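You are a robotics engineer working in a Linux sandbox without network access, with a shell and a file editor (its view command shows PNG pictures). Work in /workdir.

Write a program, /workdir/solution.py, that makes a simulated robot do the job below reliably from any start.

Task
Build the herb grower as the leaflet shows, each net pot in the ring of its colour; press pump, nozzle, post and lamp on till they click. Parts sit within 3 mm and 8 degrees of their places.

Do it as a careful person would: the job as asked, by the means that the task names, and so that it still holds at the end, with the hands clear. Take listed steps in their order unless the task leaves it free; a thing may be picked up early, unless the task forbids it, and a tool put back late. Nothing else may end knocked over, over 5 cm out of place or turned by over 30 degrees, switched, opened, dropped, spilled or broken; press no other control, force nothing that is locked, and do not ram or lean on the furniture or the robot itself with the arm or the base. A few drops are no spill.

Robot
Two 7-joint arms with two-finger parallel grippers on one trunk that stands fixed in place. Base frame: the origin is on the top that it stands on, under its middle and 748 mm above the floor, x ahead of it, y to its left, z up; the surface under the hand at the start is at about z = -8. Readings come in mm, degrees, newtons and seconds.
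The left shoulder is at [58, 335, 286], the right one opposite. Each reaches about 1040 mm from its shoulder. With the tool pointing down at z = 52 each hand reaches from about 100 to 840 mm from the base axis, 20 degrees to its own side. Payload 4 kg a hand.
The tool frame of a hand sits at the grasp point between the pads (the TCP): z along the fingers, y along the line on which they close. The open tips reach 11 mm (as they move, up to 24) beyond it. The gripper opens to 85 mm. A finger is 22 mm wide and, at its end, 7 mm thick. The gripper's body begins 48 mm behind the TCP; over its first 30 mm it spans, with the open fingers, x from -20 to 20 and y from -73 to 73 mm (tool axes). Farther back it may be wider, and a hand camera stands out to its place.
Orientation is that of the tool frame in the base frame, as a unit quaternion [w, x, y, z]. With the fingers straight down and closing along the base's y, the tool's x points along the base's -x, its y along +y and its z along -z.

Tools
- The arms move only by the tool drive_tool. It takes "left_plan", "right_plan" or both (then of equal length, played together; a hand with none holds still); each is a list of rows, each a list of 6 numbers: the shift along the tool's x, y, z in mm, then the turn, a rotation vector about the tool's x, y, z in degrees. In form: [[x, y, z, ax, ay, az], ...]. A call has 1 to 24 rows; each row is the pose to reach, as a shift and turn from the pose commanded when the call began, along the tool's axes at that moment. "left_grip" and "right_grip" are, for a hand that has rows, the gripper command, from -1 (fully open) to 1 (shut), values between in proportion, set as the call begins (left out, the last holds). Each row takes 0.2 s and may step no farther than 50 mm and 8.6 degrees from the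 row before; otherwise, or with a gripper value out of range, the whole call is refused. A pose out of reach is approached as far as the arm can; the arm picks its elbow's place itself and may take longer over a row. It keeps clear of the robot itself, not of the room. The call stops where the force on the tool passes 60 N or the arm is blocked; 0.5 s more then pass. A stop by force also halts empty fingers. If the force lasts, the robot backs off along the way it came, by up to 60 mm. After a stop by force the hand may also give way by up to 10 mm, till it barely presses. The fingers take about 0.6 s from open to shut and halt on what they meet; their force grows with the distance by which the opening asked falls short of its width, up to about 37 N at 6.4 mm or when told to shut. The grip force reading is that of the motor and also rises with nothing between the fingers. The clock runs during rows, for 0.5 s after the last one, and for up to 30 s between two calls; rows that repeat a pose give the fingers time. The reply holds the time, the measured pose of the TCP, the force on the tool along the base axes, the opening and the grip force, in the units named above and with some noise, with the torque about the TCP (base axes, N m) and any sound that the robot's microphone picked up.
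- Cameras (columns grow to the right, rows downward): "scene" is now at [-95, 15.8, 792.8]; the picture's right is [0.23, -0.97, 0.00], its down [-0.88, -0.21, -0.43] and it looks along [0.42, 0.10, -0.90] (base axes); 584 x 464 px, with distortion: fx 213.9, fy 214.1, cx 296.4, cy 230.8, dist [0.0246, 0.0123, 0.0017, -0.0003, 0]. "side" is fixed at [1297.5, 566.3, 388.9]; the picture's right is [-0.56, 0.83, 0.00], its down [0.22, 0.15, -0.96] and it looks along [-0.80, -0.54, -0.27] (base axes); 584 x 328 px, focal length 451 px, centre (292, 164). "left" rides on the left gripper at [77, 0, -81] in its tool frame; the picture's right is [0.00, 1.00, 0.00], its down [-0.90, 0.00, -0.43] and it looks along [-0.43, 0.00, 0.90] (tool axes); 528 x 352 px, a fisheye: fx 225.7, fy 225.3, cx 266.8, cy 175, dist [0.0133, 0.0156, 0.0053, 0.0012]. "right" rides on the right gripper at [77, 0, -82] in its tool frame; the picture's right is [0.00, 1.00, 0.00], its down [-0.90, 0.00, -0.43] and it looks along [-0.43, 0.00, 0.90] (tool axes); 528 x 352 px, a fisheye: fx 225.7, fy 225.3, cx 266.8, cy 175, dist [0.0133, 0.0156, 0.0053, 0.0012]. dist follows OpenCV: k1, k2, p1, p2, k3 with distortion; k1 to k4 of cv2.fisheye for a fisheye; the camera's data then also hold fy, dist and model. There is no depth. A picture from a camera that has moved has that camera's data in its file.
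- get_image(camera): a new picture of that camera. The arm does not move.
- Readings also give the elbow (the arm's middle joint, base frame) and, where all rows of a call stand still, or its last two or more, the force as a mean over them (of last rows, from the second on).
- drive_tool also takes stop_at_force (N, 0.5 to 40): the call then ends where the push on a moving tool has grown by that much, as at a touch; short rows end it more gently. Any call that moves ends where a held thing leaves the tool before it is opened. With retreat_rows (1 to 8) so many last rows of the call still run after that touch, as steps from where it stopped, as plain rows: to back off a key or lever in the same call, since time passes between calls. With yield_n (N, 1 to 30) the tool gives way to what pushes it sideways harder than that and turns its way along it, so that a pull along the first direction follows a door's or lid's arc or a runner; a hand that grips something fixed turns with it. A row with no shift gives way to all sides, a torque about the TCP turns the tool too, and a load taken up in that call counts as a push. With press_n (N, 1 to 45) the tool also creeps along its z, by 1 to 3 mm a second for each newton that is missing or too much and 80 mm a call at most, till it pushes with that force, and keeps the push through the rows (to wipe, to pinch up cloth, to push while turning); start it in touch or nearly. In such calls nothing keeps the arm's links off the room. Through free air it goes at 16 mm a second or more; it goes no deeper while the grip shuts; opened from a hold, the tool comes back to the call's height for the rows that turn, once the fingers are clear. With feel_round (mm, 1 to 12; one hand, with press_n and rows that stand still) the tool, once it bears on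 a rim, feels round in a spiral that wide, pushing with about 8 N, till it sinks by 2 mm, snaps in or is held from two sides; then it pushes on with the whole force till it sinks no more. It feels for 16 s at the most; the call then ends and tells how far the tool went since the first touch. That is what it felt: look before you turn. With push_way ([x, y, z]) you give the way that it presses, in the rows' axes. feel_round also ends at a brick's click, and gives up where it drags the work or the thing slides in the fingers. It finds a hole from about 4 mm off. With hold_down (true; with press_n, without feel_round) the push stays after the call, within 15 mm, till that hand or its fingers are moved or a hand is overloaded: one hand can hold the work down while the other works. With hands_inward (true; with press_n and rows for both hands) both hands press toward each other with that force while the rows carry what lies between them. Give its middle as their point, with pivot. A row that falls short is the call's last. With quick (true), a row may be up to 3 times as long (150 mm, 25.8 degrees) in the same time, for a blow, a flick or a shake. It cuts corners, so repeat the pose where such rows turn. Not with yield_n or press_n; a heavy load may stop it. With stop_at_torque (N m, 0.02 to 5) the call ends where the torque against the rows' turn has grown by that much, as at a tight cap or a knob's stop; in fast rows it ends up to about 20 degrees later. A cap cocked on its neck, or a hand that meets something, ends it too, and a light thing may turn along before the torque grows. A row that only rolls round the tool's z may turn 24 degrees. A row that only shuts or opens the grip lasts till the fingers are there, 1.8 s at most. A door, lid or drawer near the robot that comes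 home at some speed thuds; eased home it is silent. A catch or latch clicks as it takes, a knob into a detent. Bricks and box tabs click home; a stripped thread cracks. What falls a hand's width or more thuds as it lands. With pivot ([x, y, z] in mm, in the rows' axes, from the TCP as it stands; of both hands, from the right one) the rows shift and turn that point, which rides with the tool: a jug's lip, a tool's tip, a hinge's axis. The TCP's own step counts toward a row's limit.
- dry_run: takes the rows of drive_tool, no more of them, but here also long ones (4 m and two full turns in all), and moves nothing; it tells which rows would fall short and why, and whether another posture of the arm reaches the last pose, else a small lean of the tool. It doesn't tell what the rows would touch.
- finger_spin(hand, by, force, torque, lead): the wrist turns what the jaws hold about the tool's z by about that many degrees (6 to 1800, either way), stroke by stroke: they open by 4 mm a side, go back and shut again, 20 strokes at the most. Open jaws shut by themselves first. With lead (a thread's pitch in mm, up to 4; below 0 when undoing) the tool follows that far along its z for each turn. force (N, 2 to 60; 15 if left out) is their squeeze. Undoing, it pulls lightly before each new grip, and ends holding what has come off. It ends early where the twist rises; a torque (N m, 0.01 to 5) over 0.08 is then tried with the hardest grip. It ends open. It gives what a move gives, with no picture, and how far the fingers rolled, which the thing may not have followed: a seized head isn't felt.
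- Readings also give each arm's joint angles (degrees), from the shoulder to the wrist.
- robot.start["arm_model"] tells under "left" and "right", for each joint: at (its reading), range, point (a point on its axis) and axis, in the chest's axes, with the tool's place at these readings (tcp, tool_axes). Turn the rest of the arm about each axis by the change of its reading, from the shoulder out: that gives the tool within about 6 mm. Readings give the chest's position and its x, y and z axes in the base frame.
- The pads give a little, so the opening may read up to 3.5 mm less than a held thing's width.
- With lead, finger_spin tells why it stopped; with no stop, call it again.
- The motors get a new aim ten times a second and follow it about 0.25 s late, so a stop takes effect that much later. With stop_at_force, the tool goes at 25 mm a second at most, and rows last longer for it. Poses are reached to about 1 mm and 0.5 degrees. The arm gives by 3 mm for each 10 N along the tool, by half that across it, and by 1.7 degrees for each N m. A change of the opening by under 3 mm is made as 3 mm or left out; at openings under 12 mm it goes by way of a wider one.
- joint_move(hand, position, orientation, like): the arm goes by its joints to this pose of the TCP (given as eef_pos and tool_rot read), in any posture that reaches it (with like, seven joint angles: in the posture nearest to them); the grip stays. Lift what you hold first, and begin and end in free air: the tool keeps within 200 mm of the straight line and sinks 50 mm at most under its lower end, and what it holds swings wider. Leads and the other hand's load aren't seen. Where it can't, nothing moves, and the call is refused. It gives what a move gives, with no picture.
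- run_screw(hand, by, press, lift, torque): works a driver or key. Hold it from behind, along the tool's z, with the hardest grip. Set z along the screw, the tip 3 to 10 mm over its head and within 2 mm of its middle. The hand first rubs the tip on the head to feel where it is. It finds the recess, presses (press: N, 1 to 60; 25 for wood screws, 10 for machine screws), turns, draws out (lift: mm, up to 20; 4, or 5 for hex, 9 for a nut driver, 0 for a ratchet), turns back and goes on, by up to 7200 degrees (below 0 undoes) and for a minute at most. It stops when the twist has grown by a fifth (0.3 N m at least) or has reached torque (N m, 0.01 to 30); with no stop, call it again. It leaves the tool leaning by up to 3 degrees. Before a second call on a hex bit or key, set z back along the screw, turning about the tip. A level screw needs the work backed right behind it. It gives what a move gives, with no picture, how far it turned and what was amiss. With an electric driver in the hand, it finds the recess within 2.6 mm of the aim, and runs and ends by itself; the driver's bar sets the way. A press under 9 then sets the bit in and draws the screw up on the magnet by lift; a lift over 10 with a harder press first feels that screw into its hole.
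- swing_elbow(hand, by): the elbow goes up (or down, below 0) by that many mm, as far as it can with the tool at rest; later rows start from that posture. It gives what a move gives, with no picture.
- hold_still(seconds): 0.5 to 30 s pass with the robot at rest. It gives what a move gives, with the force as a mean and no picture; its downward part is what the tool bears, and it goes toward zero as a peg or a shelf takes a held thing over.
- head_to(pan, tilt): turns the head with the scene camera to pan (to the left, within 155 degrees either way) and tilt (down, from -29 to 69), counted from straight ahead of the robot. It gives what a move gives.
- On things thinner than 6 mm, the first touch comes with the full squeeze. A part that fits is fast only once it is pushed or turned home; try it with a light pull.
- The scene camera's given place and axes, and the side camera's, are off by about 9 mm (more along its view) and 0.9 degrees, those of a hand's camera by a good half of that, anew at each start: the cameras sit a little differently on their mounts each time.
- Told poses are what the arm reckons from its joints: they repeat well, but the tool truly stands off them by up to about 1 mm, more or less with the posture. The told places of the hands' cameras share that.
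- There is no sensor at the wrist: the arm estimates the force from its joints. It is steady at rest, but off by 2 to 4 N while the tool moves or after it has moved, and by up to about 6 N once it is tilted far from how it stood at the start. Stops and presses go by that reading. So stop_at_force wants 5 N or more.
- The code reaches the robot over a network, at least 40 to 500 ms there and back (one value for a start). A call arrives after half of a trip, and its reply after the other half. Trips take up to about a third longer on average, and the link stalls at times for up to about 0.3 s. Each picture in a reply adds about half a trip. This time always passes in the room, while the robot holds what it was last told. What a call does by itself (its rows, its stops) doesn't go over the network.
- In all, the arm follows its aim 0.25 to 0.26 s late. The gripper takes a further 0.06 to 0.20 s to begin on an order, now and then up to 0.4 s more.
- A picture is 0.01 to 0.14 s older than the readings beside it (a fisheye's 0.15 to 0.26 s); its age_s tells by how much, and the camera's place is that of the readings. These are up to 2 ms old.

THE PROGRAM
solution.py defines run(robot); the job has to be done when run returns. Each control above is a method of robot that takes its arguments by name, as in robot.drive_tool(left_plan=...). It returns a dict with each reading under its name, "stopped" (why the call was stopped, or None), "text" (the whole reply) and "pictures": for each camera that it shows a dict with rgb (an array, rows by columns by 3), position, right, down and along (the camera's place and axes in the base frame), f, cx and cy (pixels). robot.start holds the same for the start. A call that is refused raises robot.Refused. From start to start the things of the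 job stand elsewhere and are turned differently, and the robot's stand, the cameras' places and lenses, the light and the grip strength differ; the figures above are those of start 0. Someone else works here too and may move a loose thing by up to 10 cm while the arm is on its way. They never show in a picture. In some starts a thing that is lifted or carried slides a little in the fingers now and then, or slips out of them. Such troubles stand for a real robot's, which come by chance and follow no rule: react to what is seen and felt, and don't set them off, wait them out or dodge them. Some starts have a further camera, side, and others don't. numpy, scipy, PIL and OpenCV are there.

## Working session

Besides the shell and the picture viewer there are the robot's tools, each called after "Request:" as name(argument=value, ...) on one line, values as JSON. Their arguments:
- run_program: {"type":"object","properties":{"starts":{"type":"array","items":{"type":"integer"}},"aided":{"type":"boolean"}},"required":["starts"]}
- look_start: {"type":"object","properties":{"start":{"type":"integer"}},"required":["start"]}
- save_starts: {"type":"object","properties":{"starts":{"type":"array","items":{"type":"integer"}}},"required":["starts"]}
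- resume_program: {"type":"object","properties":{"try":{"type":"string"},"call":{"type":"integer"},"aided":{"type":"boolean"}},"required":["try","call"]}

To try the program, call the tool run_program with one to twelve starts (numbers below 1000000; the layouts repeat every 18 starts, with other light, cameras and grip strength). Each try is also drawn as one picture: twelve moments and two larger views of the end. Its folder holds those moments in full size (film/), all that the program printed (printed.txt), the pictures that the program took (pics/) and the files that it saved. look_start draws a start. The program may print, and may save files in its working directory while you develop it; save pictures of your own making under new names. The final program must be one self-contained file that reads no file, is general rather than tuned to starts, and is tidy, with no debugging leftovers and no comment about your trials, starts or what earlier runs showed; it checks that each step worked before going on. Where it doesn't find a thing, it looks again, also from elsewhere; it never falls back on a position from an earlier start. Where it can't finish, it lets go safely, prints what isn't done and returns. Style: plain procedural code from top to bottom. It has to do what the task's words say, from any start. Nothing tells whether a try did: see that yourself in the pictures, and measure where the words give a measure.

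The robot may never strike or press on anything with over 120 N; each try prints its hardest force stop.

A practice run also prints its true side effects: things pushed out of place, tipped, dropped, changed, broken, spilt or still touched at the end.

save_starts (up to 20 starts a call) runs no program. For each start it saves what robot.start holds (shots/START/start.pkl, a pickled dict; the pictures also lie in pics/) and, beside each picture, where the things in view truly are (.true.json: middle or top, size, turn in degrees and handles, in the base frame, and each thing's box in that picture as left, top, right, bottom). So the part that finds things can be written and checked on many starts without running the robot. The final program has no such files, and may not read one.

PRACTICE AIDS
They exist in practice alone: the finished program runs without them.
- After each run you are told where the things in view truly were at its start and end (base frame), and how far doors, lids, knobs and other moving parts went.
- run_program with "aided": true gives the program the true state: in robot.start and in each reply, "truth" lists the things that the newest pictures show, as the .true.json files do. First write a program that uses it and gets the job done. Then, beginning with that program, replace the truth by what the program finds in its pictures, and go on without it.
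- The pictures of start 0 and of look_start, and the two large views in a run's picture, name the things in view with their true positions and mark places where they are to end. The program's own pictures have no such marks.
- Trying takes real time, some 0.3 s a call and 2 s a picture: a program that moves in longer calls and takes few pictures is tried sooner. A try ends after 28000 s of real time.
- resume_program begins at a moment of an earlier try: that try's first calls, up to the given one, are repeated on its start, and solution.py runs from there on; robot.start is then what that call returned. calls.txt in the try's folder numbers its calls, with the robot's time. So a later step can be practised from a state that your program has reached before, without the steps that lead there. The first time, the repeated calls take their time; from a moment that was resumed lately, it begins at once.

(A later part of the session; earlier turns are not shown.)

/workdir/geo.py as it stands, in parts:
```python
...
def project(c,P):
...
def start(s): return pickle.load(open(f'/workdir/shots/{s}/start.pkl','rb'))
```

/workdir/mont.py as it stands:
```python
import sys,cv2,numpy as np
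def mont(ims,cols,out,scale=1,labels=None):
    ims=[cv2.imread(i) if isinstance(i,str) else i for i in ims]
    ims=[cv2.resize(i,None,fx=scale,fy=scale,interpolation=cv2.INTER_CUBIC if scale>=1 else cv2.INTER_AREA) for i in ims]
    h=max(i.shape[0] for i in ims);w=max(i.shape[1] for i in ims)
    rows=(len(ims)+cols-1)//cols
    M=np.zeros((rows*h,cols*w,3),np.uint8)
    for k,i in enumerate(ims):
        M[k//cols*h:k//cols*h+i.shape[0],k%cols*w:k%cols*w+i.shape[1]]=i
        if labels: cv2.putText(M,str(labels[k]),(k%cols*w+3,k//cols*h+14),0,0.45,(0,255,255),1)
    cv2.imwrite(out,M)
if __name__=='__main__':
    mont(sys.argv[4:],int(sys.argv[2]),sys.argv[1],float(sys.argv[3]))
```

View /workdir/v/b.png

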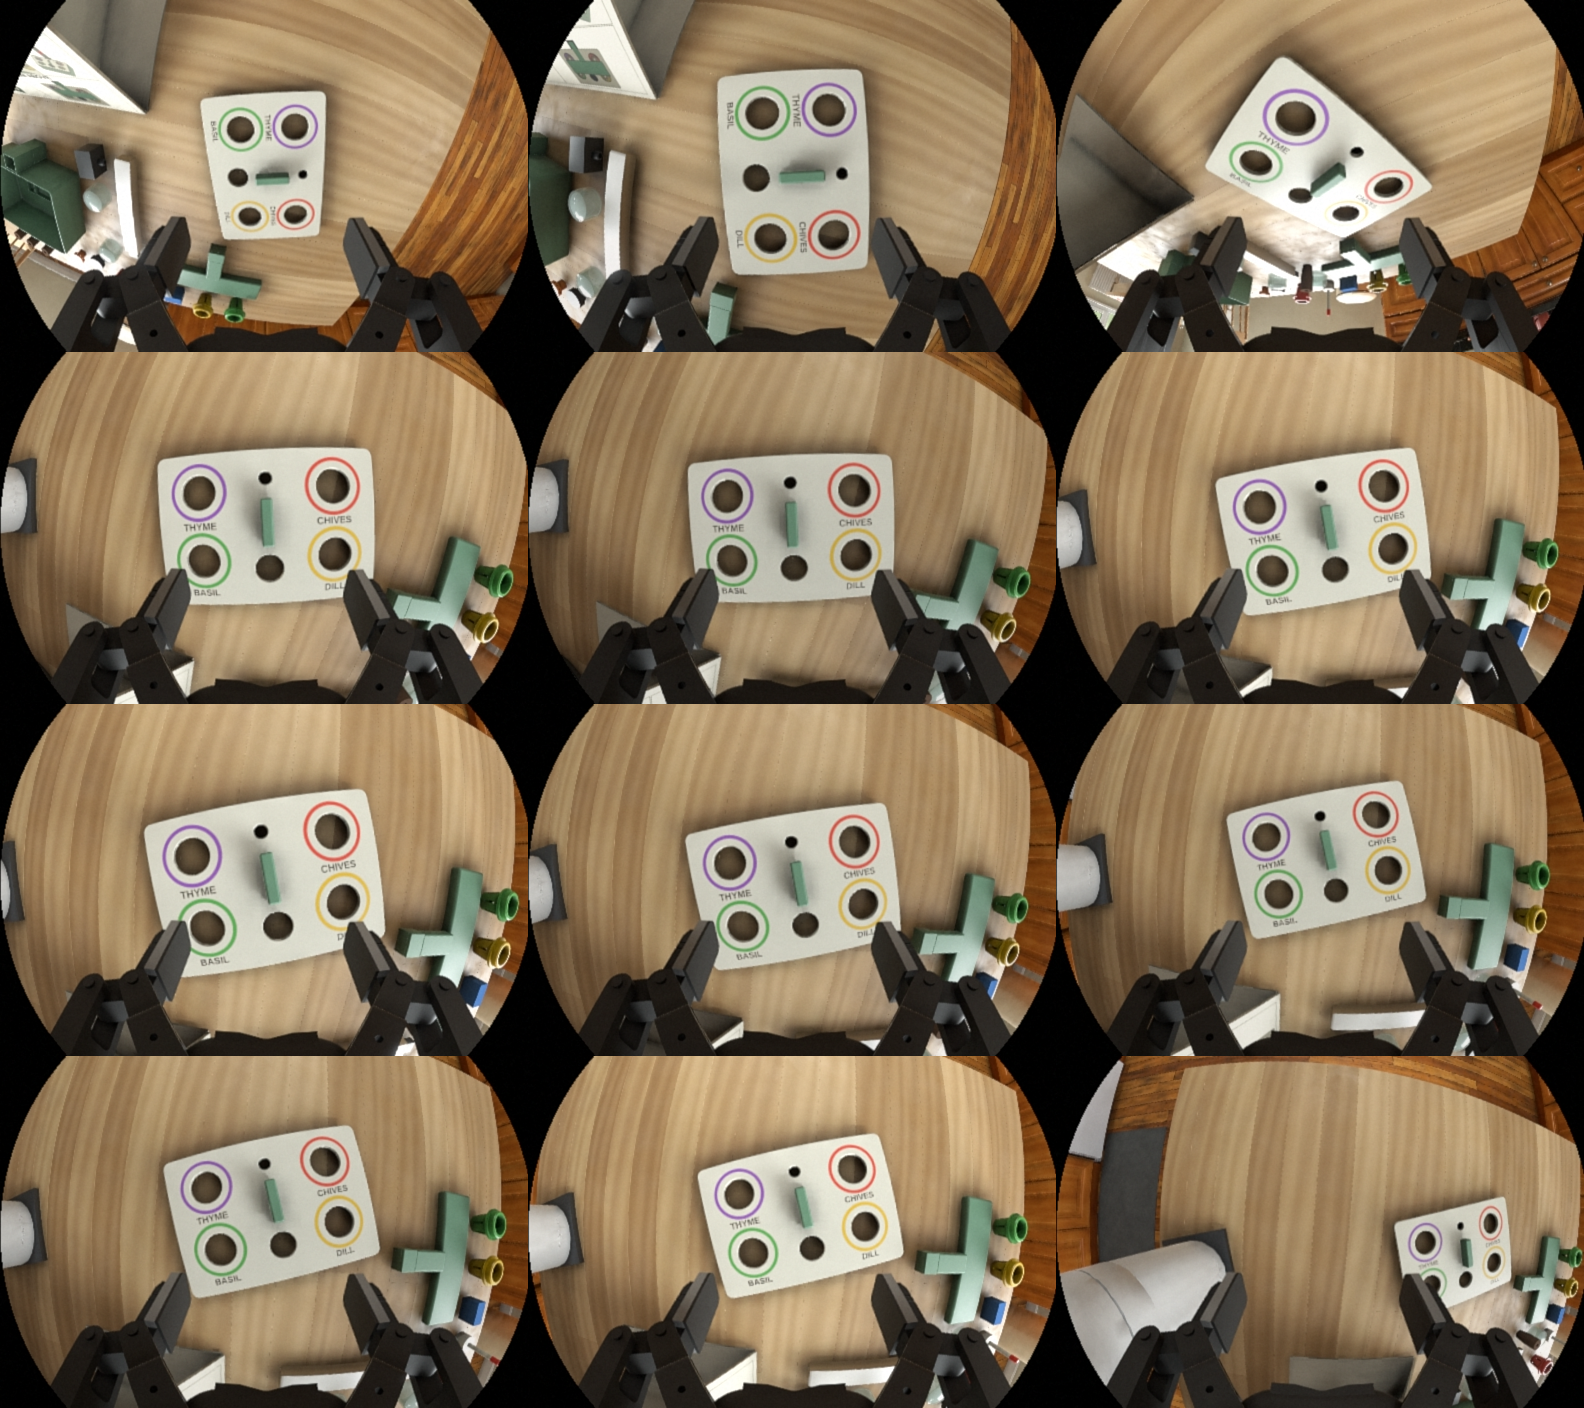

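View /workdir/runs/004_start0/film.png

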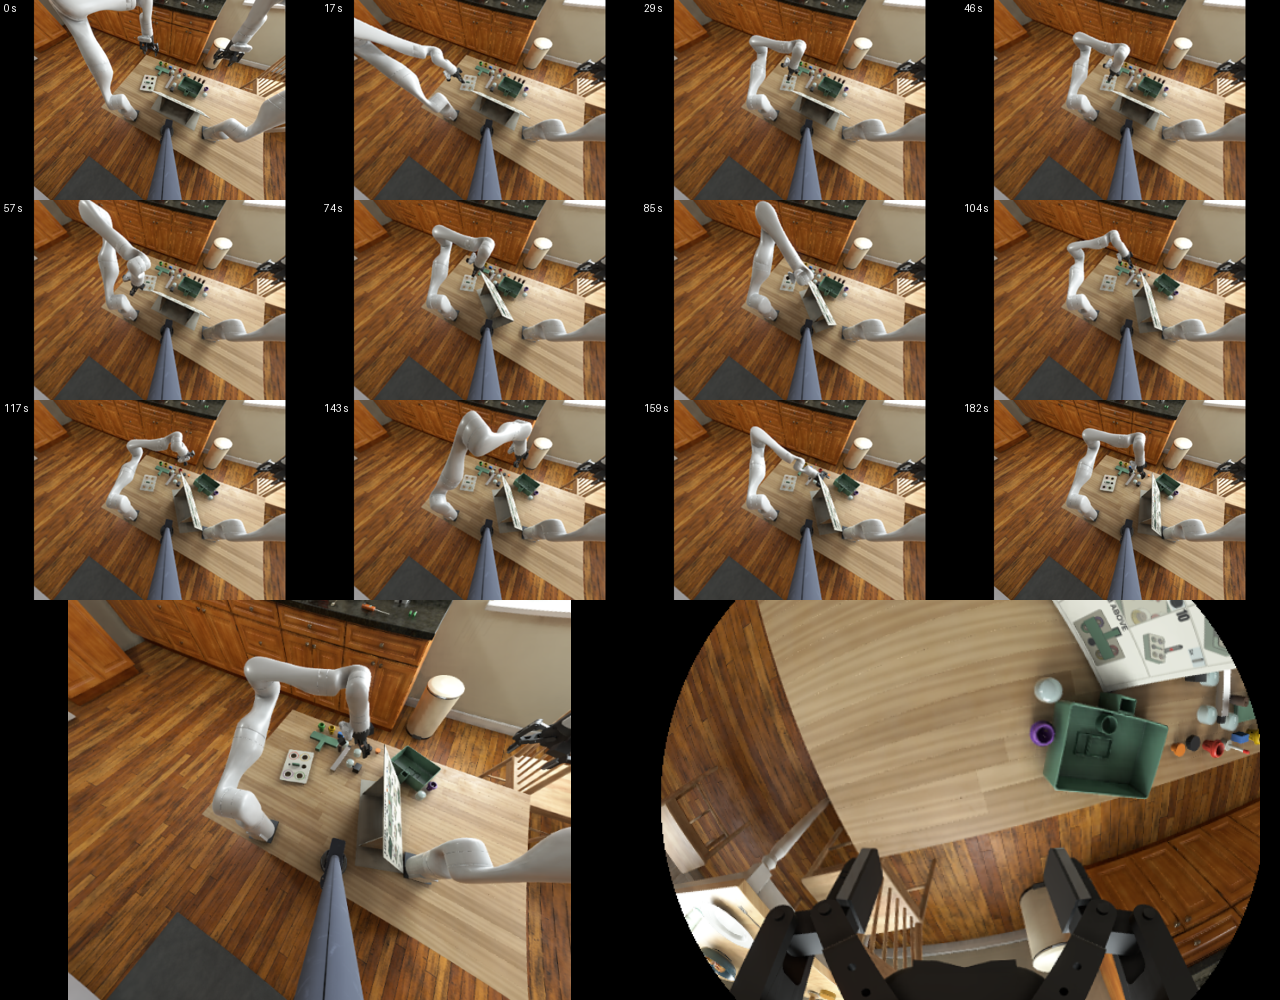

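```bash
cd /workdir; cat > base0.py <<'E'
import numpy as np, cv2, pickle, time
from scipy.spatial.transform import Rotation as Rot
S={}
SIDE={'left':1,'right':-1}
def quat(q): return Rot.from_quat([q[1],q[2],q[3],q[0]]).as_matrix()
def unit(v): return v/np.maximum(np.linalg.norm(v,axis=-1,keepdims=True),1e-9)
def pose(h): 
    r=S['r']; return np.array(r[h+'_eef_pos'],float),quat(r[h+'_tool_rot'])
def down(yaw):
    c,s=np.cos(np.radians(yaw)),np.sin(np.radians(yaw))
    return np.array([[c,s,0],[s,-c,0],[0,0,-1.]])
def posture(h,p,R):
    sh=np.array([60,330*SIDE[h],286.]);z=R[:,2];w=p-309.5*z;d=w-sh;D=np.linalg.norm(d);u=d/D
    Dc=np.clip(D,120,734.5);a=(420.8**2-314.4**2+Dc**2)/(2*Dc)
    up=unit(np.array([0,0,1.])-u*u[2]);e=sh+a*u+np.sqrt(420.8**2-a*a)*up
    f=unit(w-e)
    bend=np.degrees(np.arccos(f@z));roll=-np.degrees(np.arctan2(f@R[:,1],f@R[:,0]))
    return D,bend,roll,e
def split(R):
    z=R[:,2];ax=np.cross([0,0,-1.],z);sw=unit(ax)*np.arctan2(np.linalg.norm(ax),-z[2])
    x=Rot.from_rotvec(-sw).apply(R[:,0]);return sw,np.degrees(np.arctan2(x[1],x[0]))
def wrap(a): return (a+180)%360-180
def path(h,p0,R0,p1,R1,step):
    s0,t0=split(R0);s1,t1=split(R1);best=None
    for k in (0,-360,360):
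        dt=wrap(t1-t0)+k
        n=max(1,int(np.ceil(max(np.linalg.norm(p1-p0)/step,(abs(dt)+np.degrees(np.linalg.norm(s1-s0)))/8.4))))
        P=[(p0+(p1-p0)*f,Rot.from_rotvec(s0+(s1-s0)*f).as_matrix()@down(t0+dt*f)) for f in np.arange(1,n+1)/n]
        ro=np.unwrap([S['r'][h+'_joint angles'][6]*SIDE[h]]+[posture(h,*x)[2] for x in P],period=360)
        c=max(abs(ro[-1]),180)
        if best is None or c<best[0]: best=(c,P)
    return best[1]
def init(robot):
    S['robot']=robot;S['r']=robot.start;S['pics']=[]
    for h in ('left','right'): S[h]=pose(h)
def move(h,p=None,R=None,grip=None,step=45,**kw):
    p0,R0=S[h]
    p=p0 if p is None else np.array(p,float); R=R0 if R is None else R
    P=path(h,p0,R0,p,R,step)
    while P:
        p0,R0=S[h];Q,P=P[:24],P[24:]
        rows=[list(map(float,np.r_[R0.T@(a-p0),Rot.from_matrix(R0.T@b).as_rotvec(degrees=True)])) for a,b in Q]
        a={h+'_plan':rows}
        if grip is not None: a[h+'_grip']=grip
        r=S['r']=S['robot'].drive_tool(**a,**kw)
        S[h]=Q[-1]
        odd=[k for k in r if 'reach' in k]
        if r['stopped'] or kw or odd:
            print('stopped',r['stopped'],[r[k] for k in odd]); S[h]=pose(h); return r
    return r
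def elbow(h):
    e=posture(h,*S[h])[3];now=np.array(S['r'][h+'_elbow'])
    if e[2]-now[2]>12:
        r=S['r']=S['robot'].swing_elbow(hand=h,by=float(e[2]-now[2]));print('  elbow',now,e.round(),r[h+'_elbow'],(pose(h)[0]-S[h][0]).round(1))
def pic(c,tag=''):
    g=S['robot'].get_image(camera=c); r=S['r']
    p=dict(g['pictures'][c]); p['tag']=tag; p['cam']=c
    for h in SIDE: p[h]=pose(h)
    if c in('left','right'): p['tcp'],p['R']=pose(c); p['gap']=r[c+'_finger_gap']; p['q']=r[c+'_joint angles']
    p['truth']=g.get('truth')
    S['pics'].append(p); return p
def save(): pickle.dump(S['pics'],open('mypics.pkl','wb'))
CR=np.array([[0,1,0],[-.9021,0,-.4315],[-.4315,0,.9021]]).T; CP=np.array([77,0,-81.])
def toolR(yaw,tilt=0,roll=0): return down(yaw)@Rot.from_euler('YX',[tilt,roll],degrees=True).as_matrix()
def view(h,target,yaw,tilt,dist,roll=0,tag=''):
    R=toolR(yaw,tilt,roll); p=np.array(target)-R@CR[:,2]*dist-R@CP
    D,bend,ro,e=posture(h,p,R)
    if not(270<D<725 and 15<bend<112 and abs(ro)<165): print('skip',tag,yaw,tilt,round(D),round(bend),round(ro)); return
    if min(p[2],S[h][0][2])<110:
        move(h,np.r_[S[h][0][:2],max(120,S[h][0][2])]); move(h,np.r_[p[:2],max(120,p[2])],R)
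    r=move(h,p,R); elbow(h); r=S['r']=S['robot'].hold_still(seconds=0.5)
    print(len(S['pics']),tag,p.round(),(pose(h)[0]-p).round(1),np.round(r[h+'_joint angles']),round(bend),round(ro))
    return pic(h,tag)
E
cat base0.py > solution.py; cat >> solution.py <<'E'
def run(robot):
    init(robot)
    move('right',[400,-560,330],down(60))
    L='left'
    move(L,[520,280,280],down(-120));elbow(L)
    D=[429,291,0]
    for yaw,tilt,d,roll in [(-150,20,210,0),(-90,15,200,0),(-90,-30,190,0),(-45,0,220,20),(0,20,190,0),(0,-25,190,0),(45,0,220,-20),(90,20,200,0),(90,-35,170,0),(150,10,220,0)]:
        view(L,D,yaw,tilt,d,roll,'deck')
    for yaw,tilt,d in [(140,-30,150),(80,-35,150),(0,20,200),(-90,-35,160),(-150,-30,150)]:
        view(L,[600,205,0],yaw,tilt,d,0,'lamp')
    for yaw,tilt,d in [(-150,-30,140),(-10,20,150),(80,-30,140),(140,-30,140)]:
        view(L,[705,190,15],yaw,tilt,d,0,'pots')
    for yaw,tilt,d in [(125,-30,190),(80,0,200),(-30,20,200),(-130,-30,190)]:
        view(L,[660,60,15],yaw,tilt,d,0,'float')
    for yaw,tilt,d in [(-150,-30,170),(100,-25,170),(-30,30,170)]:
        view(L,[615,-90,5],yaw,tilt,d,0,'noz')
    for yaw,tilt,d in [(-110,0,230),(-20,25,220),(-20,0,220),(20,10,220),(70,15,220),(70,-20,220),(100,-15,220)]:
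        view(L,[450,-128,15],yaw,tilt,d,0,'tank')
    for yaw,tilt,d in [(110,-20,150),(80,-30,140),(30,-30,160),(-20,-15,180),(-20,20,170)]:
        view(L,[405,45,10],yaw,tilt,d,0,'pump')
    for yaw,tilt,d in [(80,-30,200),(80,20,230)]:
        view(L,[500,75,5],yaw,tilt,d,0,'post')
    save()
E
```

```text
(no output)
```

Request:
run_program(starts=[0])

```text
start 0: the program ran to its end; ended at 249 s after 182 calls; force stops 0; side effects: none; picture: runs/005_start0/film.png
truly, at the start (base frame, mm): herb grower tank middle [448.0, -128.0, 26.0], turned 70.0 degrees; filter block middle [687.0, 109.0, 8.0], turned 168.0 degrees; level float middle [683.0, 55.0, 32.0], turned -76.0 degrees; planting deck middle [429.0, 291.0, 5.0], turned 3.0 degrees; green net pot middle [713.0, 230.0, 14.0], turned -18.0 degrees; peat pellet middle [589.0, -172.0, 17.0], turned -14.0 degrees; seedling dome middle [631.0, 73.0, 7.0], turned 76.0 degrees; yellow net pot middle [705.0, 168.0, 14.0], turned -21.0 degrees; peat pellet middle [585.0, 95.0, 17.0], turned 166.0 degrees; seedling dome middle [586.0, -3.0, 7.0], turned 166.0 degrees; purple net pot middle [479.0, -291.0, 14.0], turned -14.0 degrees; peat pellet middle [575.0, -220.0, 17.0], turned 99.0 degrees; seedling dome middle [419.0, -287.0, 7.0], turned 76.0 degrees; red net pot middle [661.0, -6.0, 14.0], turned 0.0 degrees; peat pellet middle [561.0, -262.0, 17.0], turned 59.0 degrees; seedling dome middle [467.0, 22.0, 7.0], turned 152.0 degrees
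truly, at the end (base frame, mm): herb grower tank middle [446.0, -128.0, 26.0], turned 71.0 degrees; filter block middle [687.0, 109.0, 8.0], turned 168.0 degrees; level float middle [683.0, 55.0, 32.0], turned -76.0 degrees; planting deck middle [429.0, 291.0, 5.0], turned 3.0 degrees; green net pot middle [713.0, 230.0, 14.0], turned -18.0 degrees; peat pellet middle [589.0, -172.0, 17.0], turned -14.0 degrees; seedling dome middle [631.0, 73.0, 7.0], turned 76.0 degrees; yellow net pot middle [705.0, 168.0, 14.0], turned -21.0 degrees; peat pellet middle [585.0, 95.0, 17.0], turned 166.0 degrees; seedling dome middle [586.0, -3.0, 7.0], turned 166.0 degrees; purple net pot middle [479.0, -291.0, 14.0], turned -14.0 degrees; peat pellet middle [575.0, -220.0, 17.0], turned 99.0 degrees; seedling dome middle [419.0, -287.0, 7.0], turned 76.0 degrees; red net pot middle [661.0, -6.0, 14.0], turned 0.0 degrees; peat pellet middle [561.0, -262.0, 17.0], turned 59.0 degrees; seedling dome middle [467.0, 22.0, 7.0], turned 152.0 degrees
.  64. -50.] 64 -51
11 lamp [575. 205.  97.] [-0.3  0.2  0.4] [ 22.  34.   8. 109.   3.  18. -19.] 20 -32
12 lamp [600. 175.  56.] [-0.4  0.2  0.5] [31. 62. -2. 62. 31. 79. 46.] 78 47
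13 lamp [586. 197.  53.] [-0.2  0.3 -0.6] [ 26.  43.  -3. 107.  67.  30.  62.] 28 64
14 pots [698. 186.  63.] [ 0.5  0.2 -0.1] [ 18.  52. -10.  83.  55.  40.  85.] 35 91
15 pots [675. 195.  62.] [-0.2 -0.3  0.3] [13. 46.  0. 89.  2. 25. -4.] 25 -5
16 pots [706. 198.  63.] [-0.1 -0.2 -0.1] [ -1.  66.   3.  47. -33.  76. -67.] 75 -68
17 pots [699. 195.  63.] [ 0.1 -0.3 -0. ] [  8.  48.   7.  91. -56.  26. -96.] 24 -103
18 float [632. 101.  91.] [ 0.4 -0.2  0.1] [ 14.  43.   4.  96. -53.  28. -93.] 27 -95
19 float [662.  69. 114.] [-0.2 -0.4 -0.2] [ 30.  58.  19.  50. -16.  75. -96.] 74 -103
20 float [638.  73. 112.] [-0.4 -0.4 -0.5] [17. 43. -9. 86.  8. 32.  1.] 32 11
21 float [628.  22.  91.] [-0.4 -0.5  0.1] [ 37.  59. -12.  60.  43.  70.  68.] 67 73
22 noz [ 586. -107.   69.] [ 0.1  1.  -0.1] [ 47.  63. -15.  56.  47.  67.  75.] 62 81
23 noz [610. -63.  72.] [-0.3  0.1 -0.2] [  29.   53.    5.   73.  -35.   44. -103.] 42 -106
skip noz -30 30 506 11 -35
  elbow [319.9 124.  545.2] [259.  81. 561.] [294.9, 108.1, 555.0] [-0.7 -0.3 -0.4]
24 tank [ 442. -149.  141.] [-0.7 -0.3 -0.5] [ 44.  50. -16.  61.  13.  70.  51.] 69 59
25 tank [ 419. -117.  129.] [-0.  -0.   0.1] [ 74.  36.  22. 100.   5.  26. -42.] 30 -66
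26 tank [ 467. -134.  132.] [-0.3 -0.2 -0.1] [ 52.  50.   8.  61.  -6.  69. -25.] 69 -29
27 tank [ 447. -129.  134.] [0.4 0.2 0.2] [ 66.  47.  22.  71.  -7.  61. -67.] 61 -80
  elbow [195.8  -4.  503. ] [252.  37. 519.] [217.9, 14.1, 514.0] [ 0.2 -0.3 -0. ]
28 tank [ 446. -140.  133.] [-0.  -0.3 -0.3] [  64.   57.   21.   50.   -5.   82. -120.] 83 -129
29 tank [470. -74. 119.] [-0.2 -0.3  0.2] [ 36.  43.   3.  83. -27.  53. -87.] 52 -89
30 tank [442. -81. 124.] [-0.6  0.2  0.4] [  52.   37.   15.   93.  -28.   42. -120.] 40 -132
31 pump [403.  52.  65.] [-0.3  0.1 -0.1] [ 28.  32.  -3. 123. -51.  14. -92.] 15 -88
32 pump [406.  53.  58.] [-0.4  0.3  0.2] [  9.  40. -13. 117. -50.  28. -53.] 35 -45
33 pump [426.  57.  69.] [ 0.1 -0.2 -0.5] [ 16.  50.  -9.  86. -18.  64. -42.] 66 -37
34 pump [425.  38.  88.] [-0.4  0.2  0.3] [ 28.  46. -13.  83.   5.  66. -21.] 66 -14
skip pump -20 20 334 11 -85
35 post [510. 132.  86.] [-0.1  0.  -0.1] [  2.  42.  -5.  99. -37.  48. -58.] 50 -55
36 post [496.  53. 131.] [ 0.3 -0.3  0.6] [  55.   46.   23.   77.    2.   69. -118.] 71 -130
```

```bash
cd /workdir; mkdir -p data; cp runs/005_start0/mypics.pkl data/close0.pkl; python3 -c "
import pickle,cv2
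from mont import mont
P=pickle.load(open('data/close0.pkl','rb'))
I=[8,9,10,12,15,16,17,18,19,21,22,23]
mont([P[i]['rgb'][60:260,117:417,::-1] for i in I],3,'v/b.png',2,I)
I=[25,26,27,28,29,30,31,32,33,34,35,36]
mont([P[i]['rgb'][60:260,117:417,::-1] for i in I],3,'v/c.png',2,I)
"
```

```text
(no output)
```

View /workdir/v/b.png

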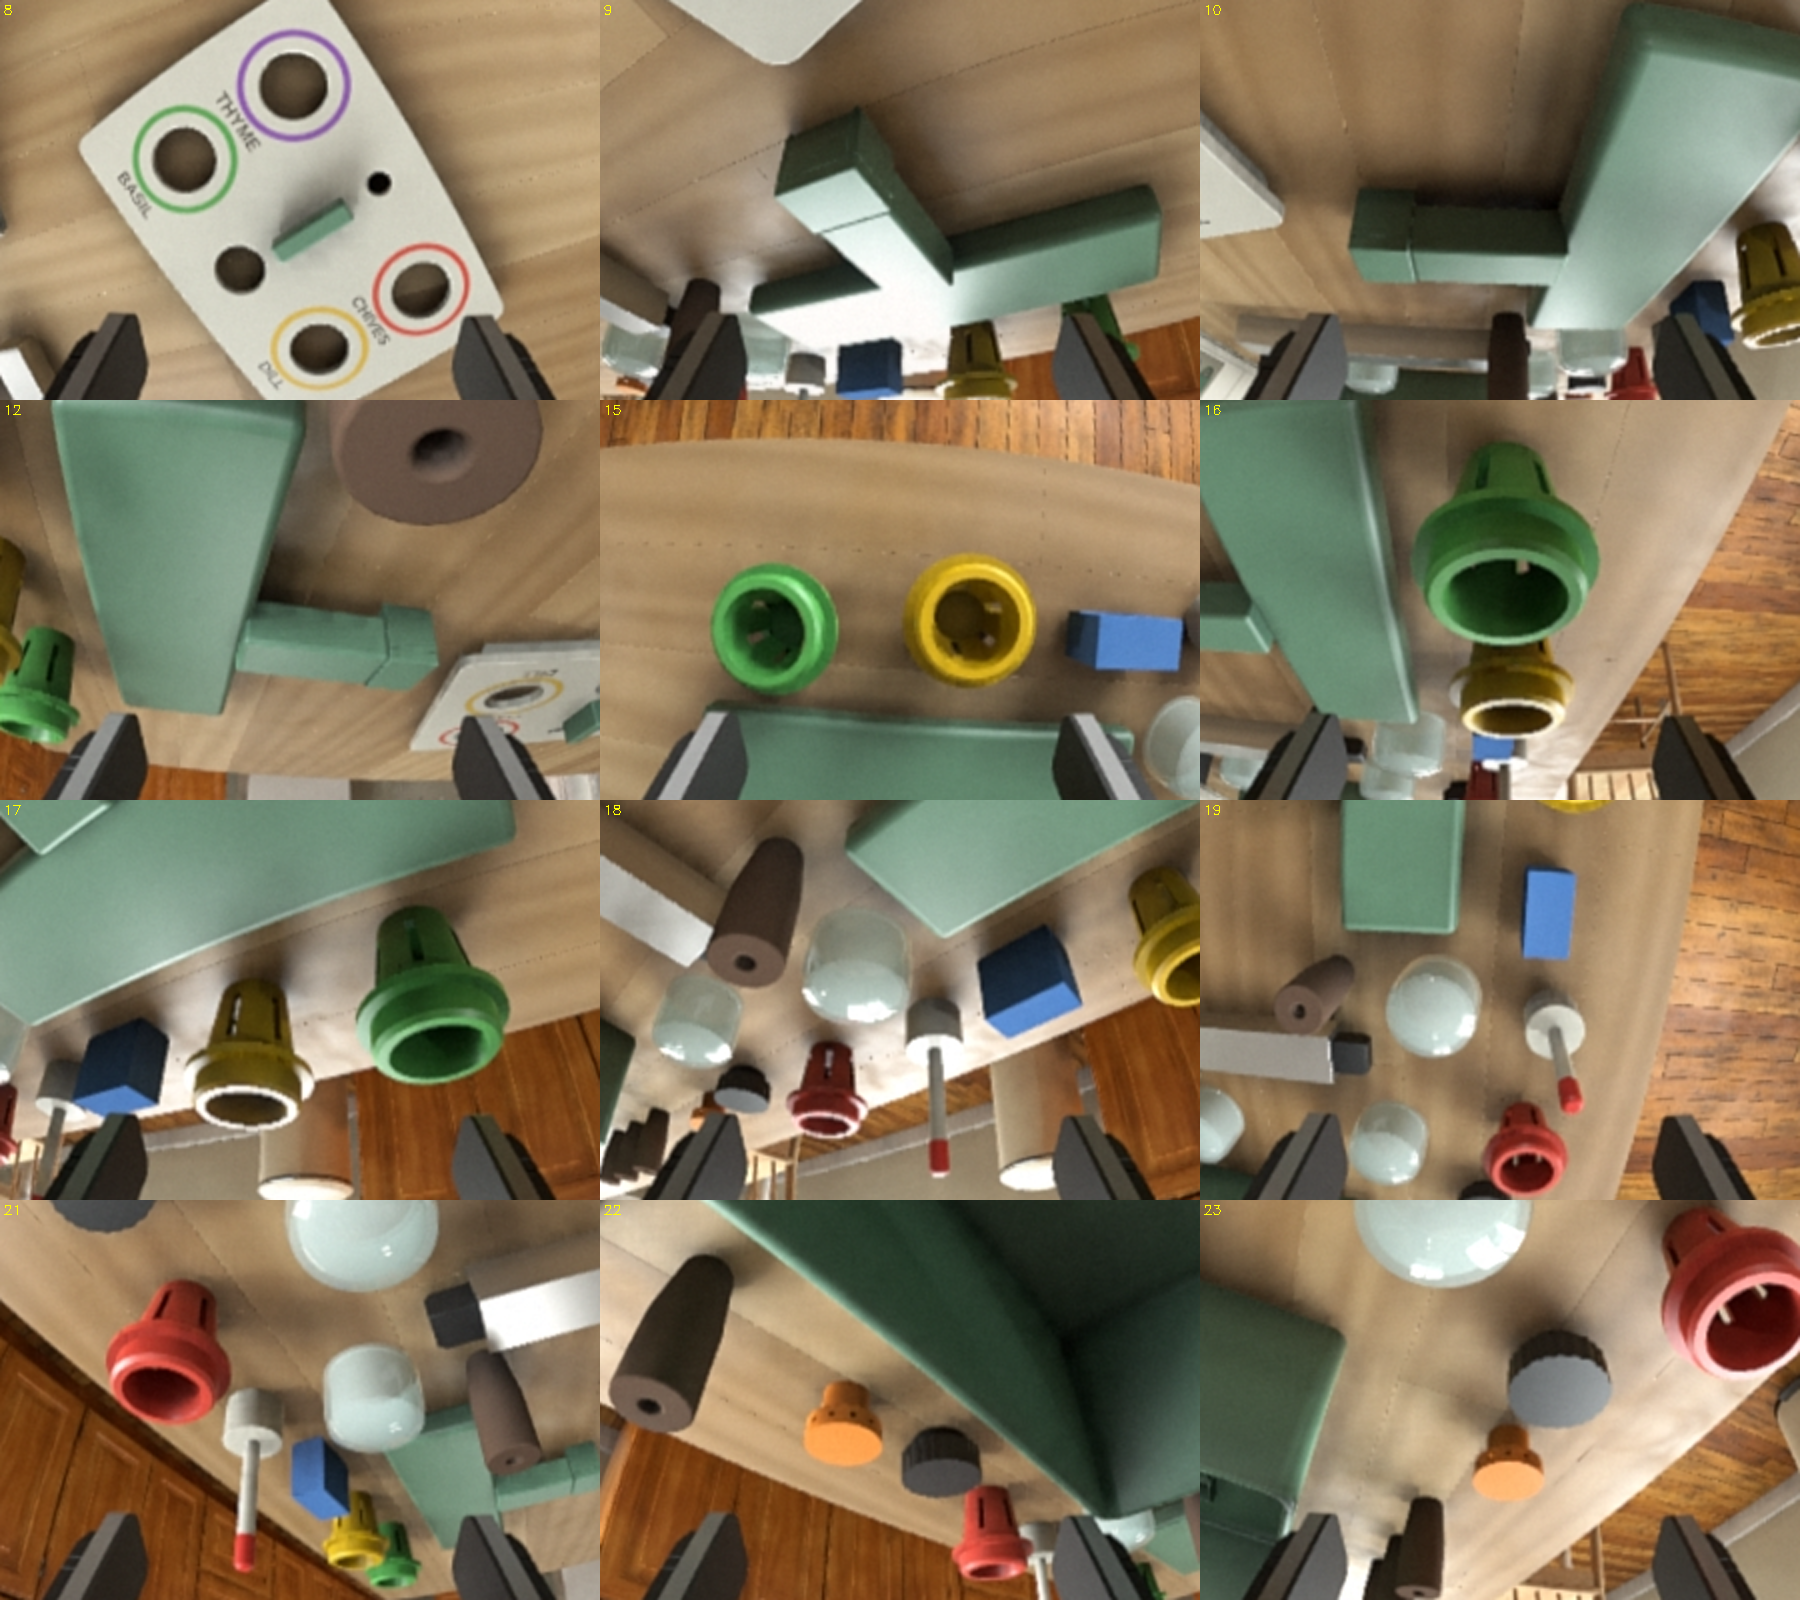

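View /workdir/v/c.png

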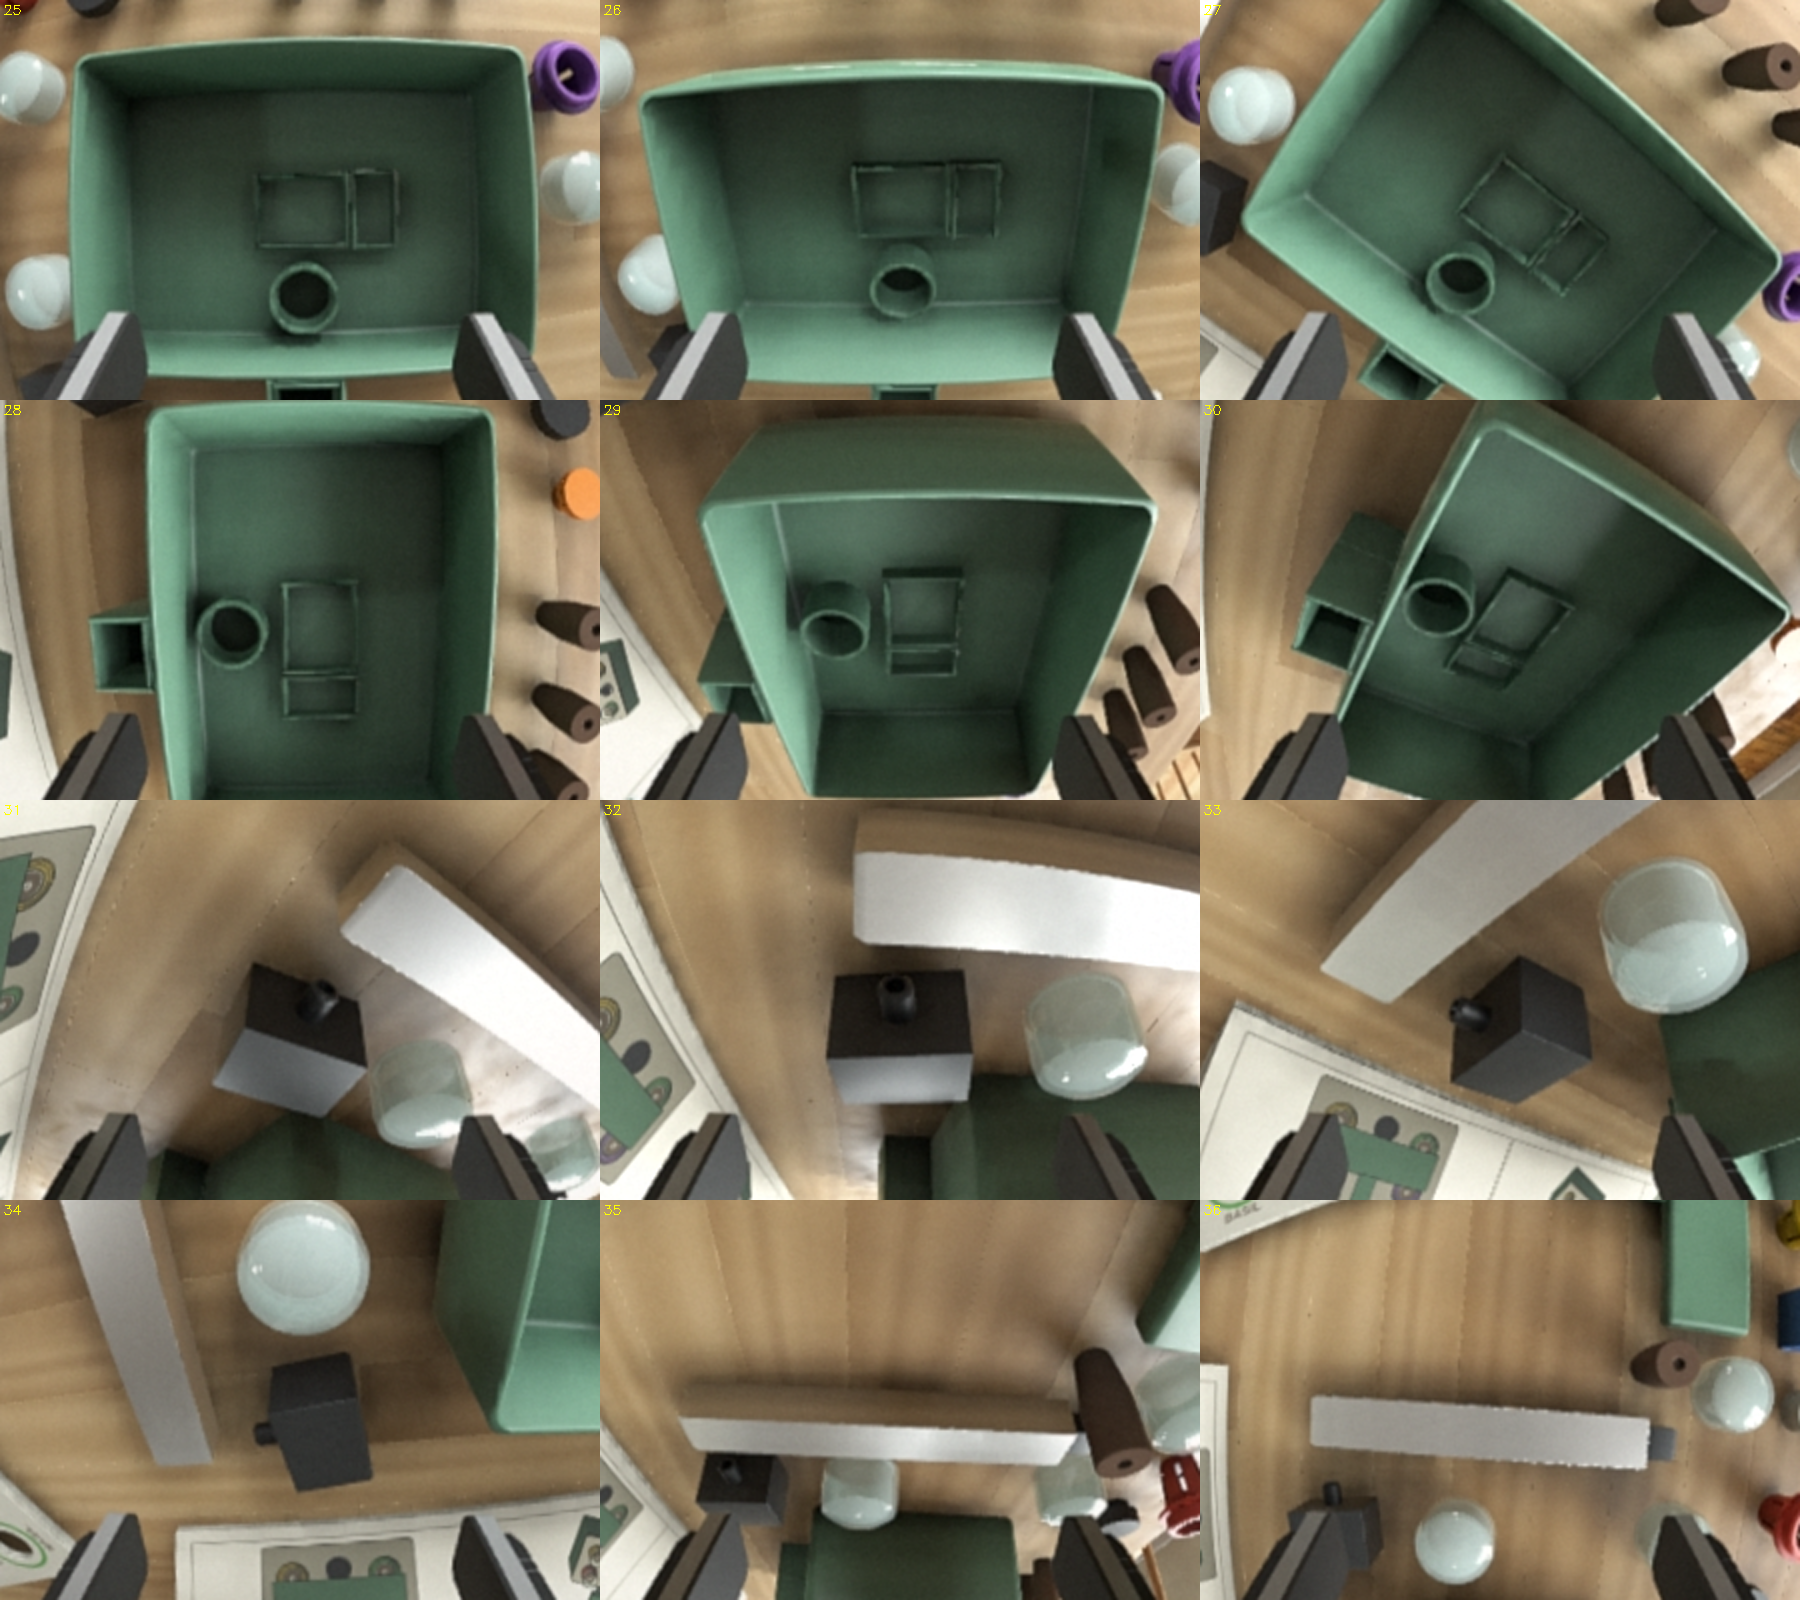

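```bash
cd /workdir; cat > t1.py <<'E'
from geo import *
from mont import mont
ims=[]
for s in range(18):
    st=start(s);t=json.load(open(f'shots/{s}/pics/000_scene.true.json'))['things']
    print(s,[(x['name'],x['tilt'],x['size']) for x in t if x['tilt']!=0 or x['name']=='filter block'])
    c=np.array(t[0]['centre']);a=np.radians(t[0]['yaw']-90);z=t[0]['foot_top_z'][0]+20
    u,v=np.meshgrid(np.arange(-60,380,1.),np.arange(-170,250,1.))
    P=np.stack([c[0]+v*np.cos(a)-u*np.sin(a),c[1]+v*np.sin(a)+u*np.cos(a),z+0*u],-1)
    p=st['pictures']['left' if s!=14 else 'right'];uv=project(p,P.reshape(-1,3)).reshape(*u.shape,2).astype('f')
    ims.append(cv2.remap(p['rgb'][:,:,::-1],uv,None,cv2.INTER_CUBIC))
mont(ims,5,'v/a.png',0.9,list(range(18)))
E
python3 t1.py
```

```text
0 [('filter block', 0, [18.0, 34.0, 32.0])]
1 [('filter block', 0, [18.0, 34.0, 32.0])]
2 [('filter block', 0, [18.0, 34.0, 32.0])]
3 [('filter block', 0, [18.0, 34.0, 32.0])]
4 [('filter block', 0, [18.0, 34.0, 32.0])]
5 [('filter block', 0, [18.0, 34.0, 32.0])]
6 [('filter block', 0, [18.0, 34.0, 32.0])]
7 [('filter block', 0, [18.0, 34.0, 32.0])]
8 [('filter block', 0, [18.0, 34.0, 32.0])]
9 [('filter block', 0, [18.0, 34.0, 32.0])]
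10 [('filter block', 0, [18.0, 34.0, 32.0])]
11 [('filter block', 0, [18.0, 34.0, 32.0])]
12 [('filter block', 0, [18.0, 34.0, 32.0])]
13 [('filter block', 0, [18.0, 34.0, 32.0])]
14 [('filter block', 0, [18.0, 34.0, 32.0])]
15 [('filter block', 0, [18.0, 34.0, 32.0])]
16 [('filter block', 0, [18.0, 34.0, 32.0])]
17 [('filter block', 0, [18.0, 34.0, 32.0])]
```

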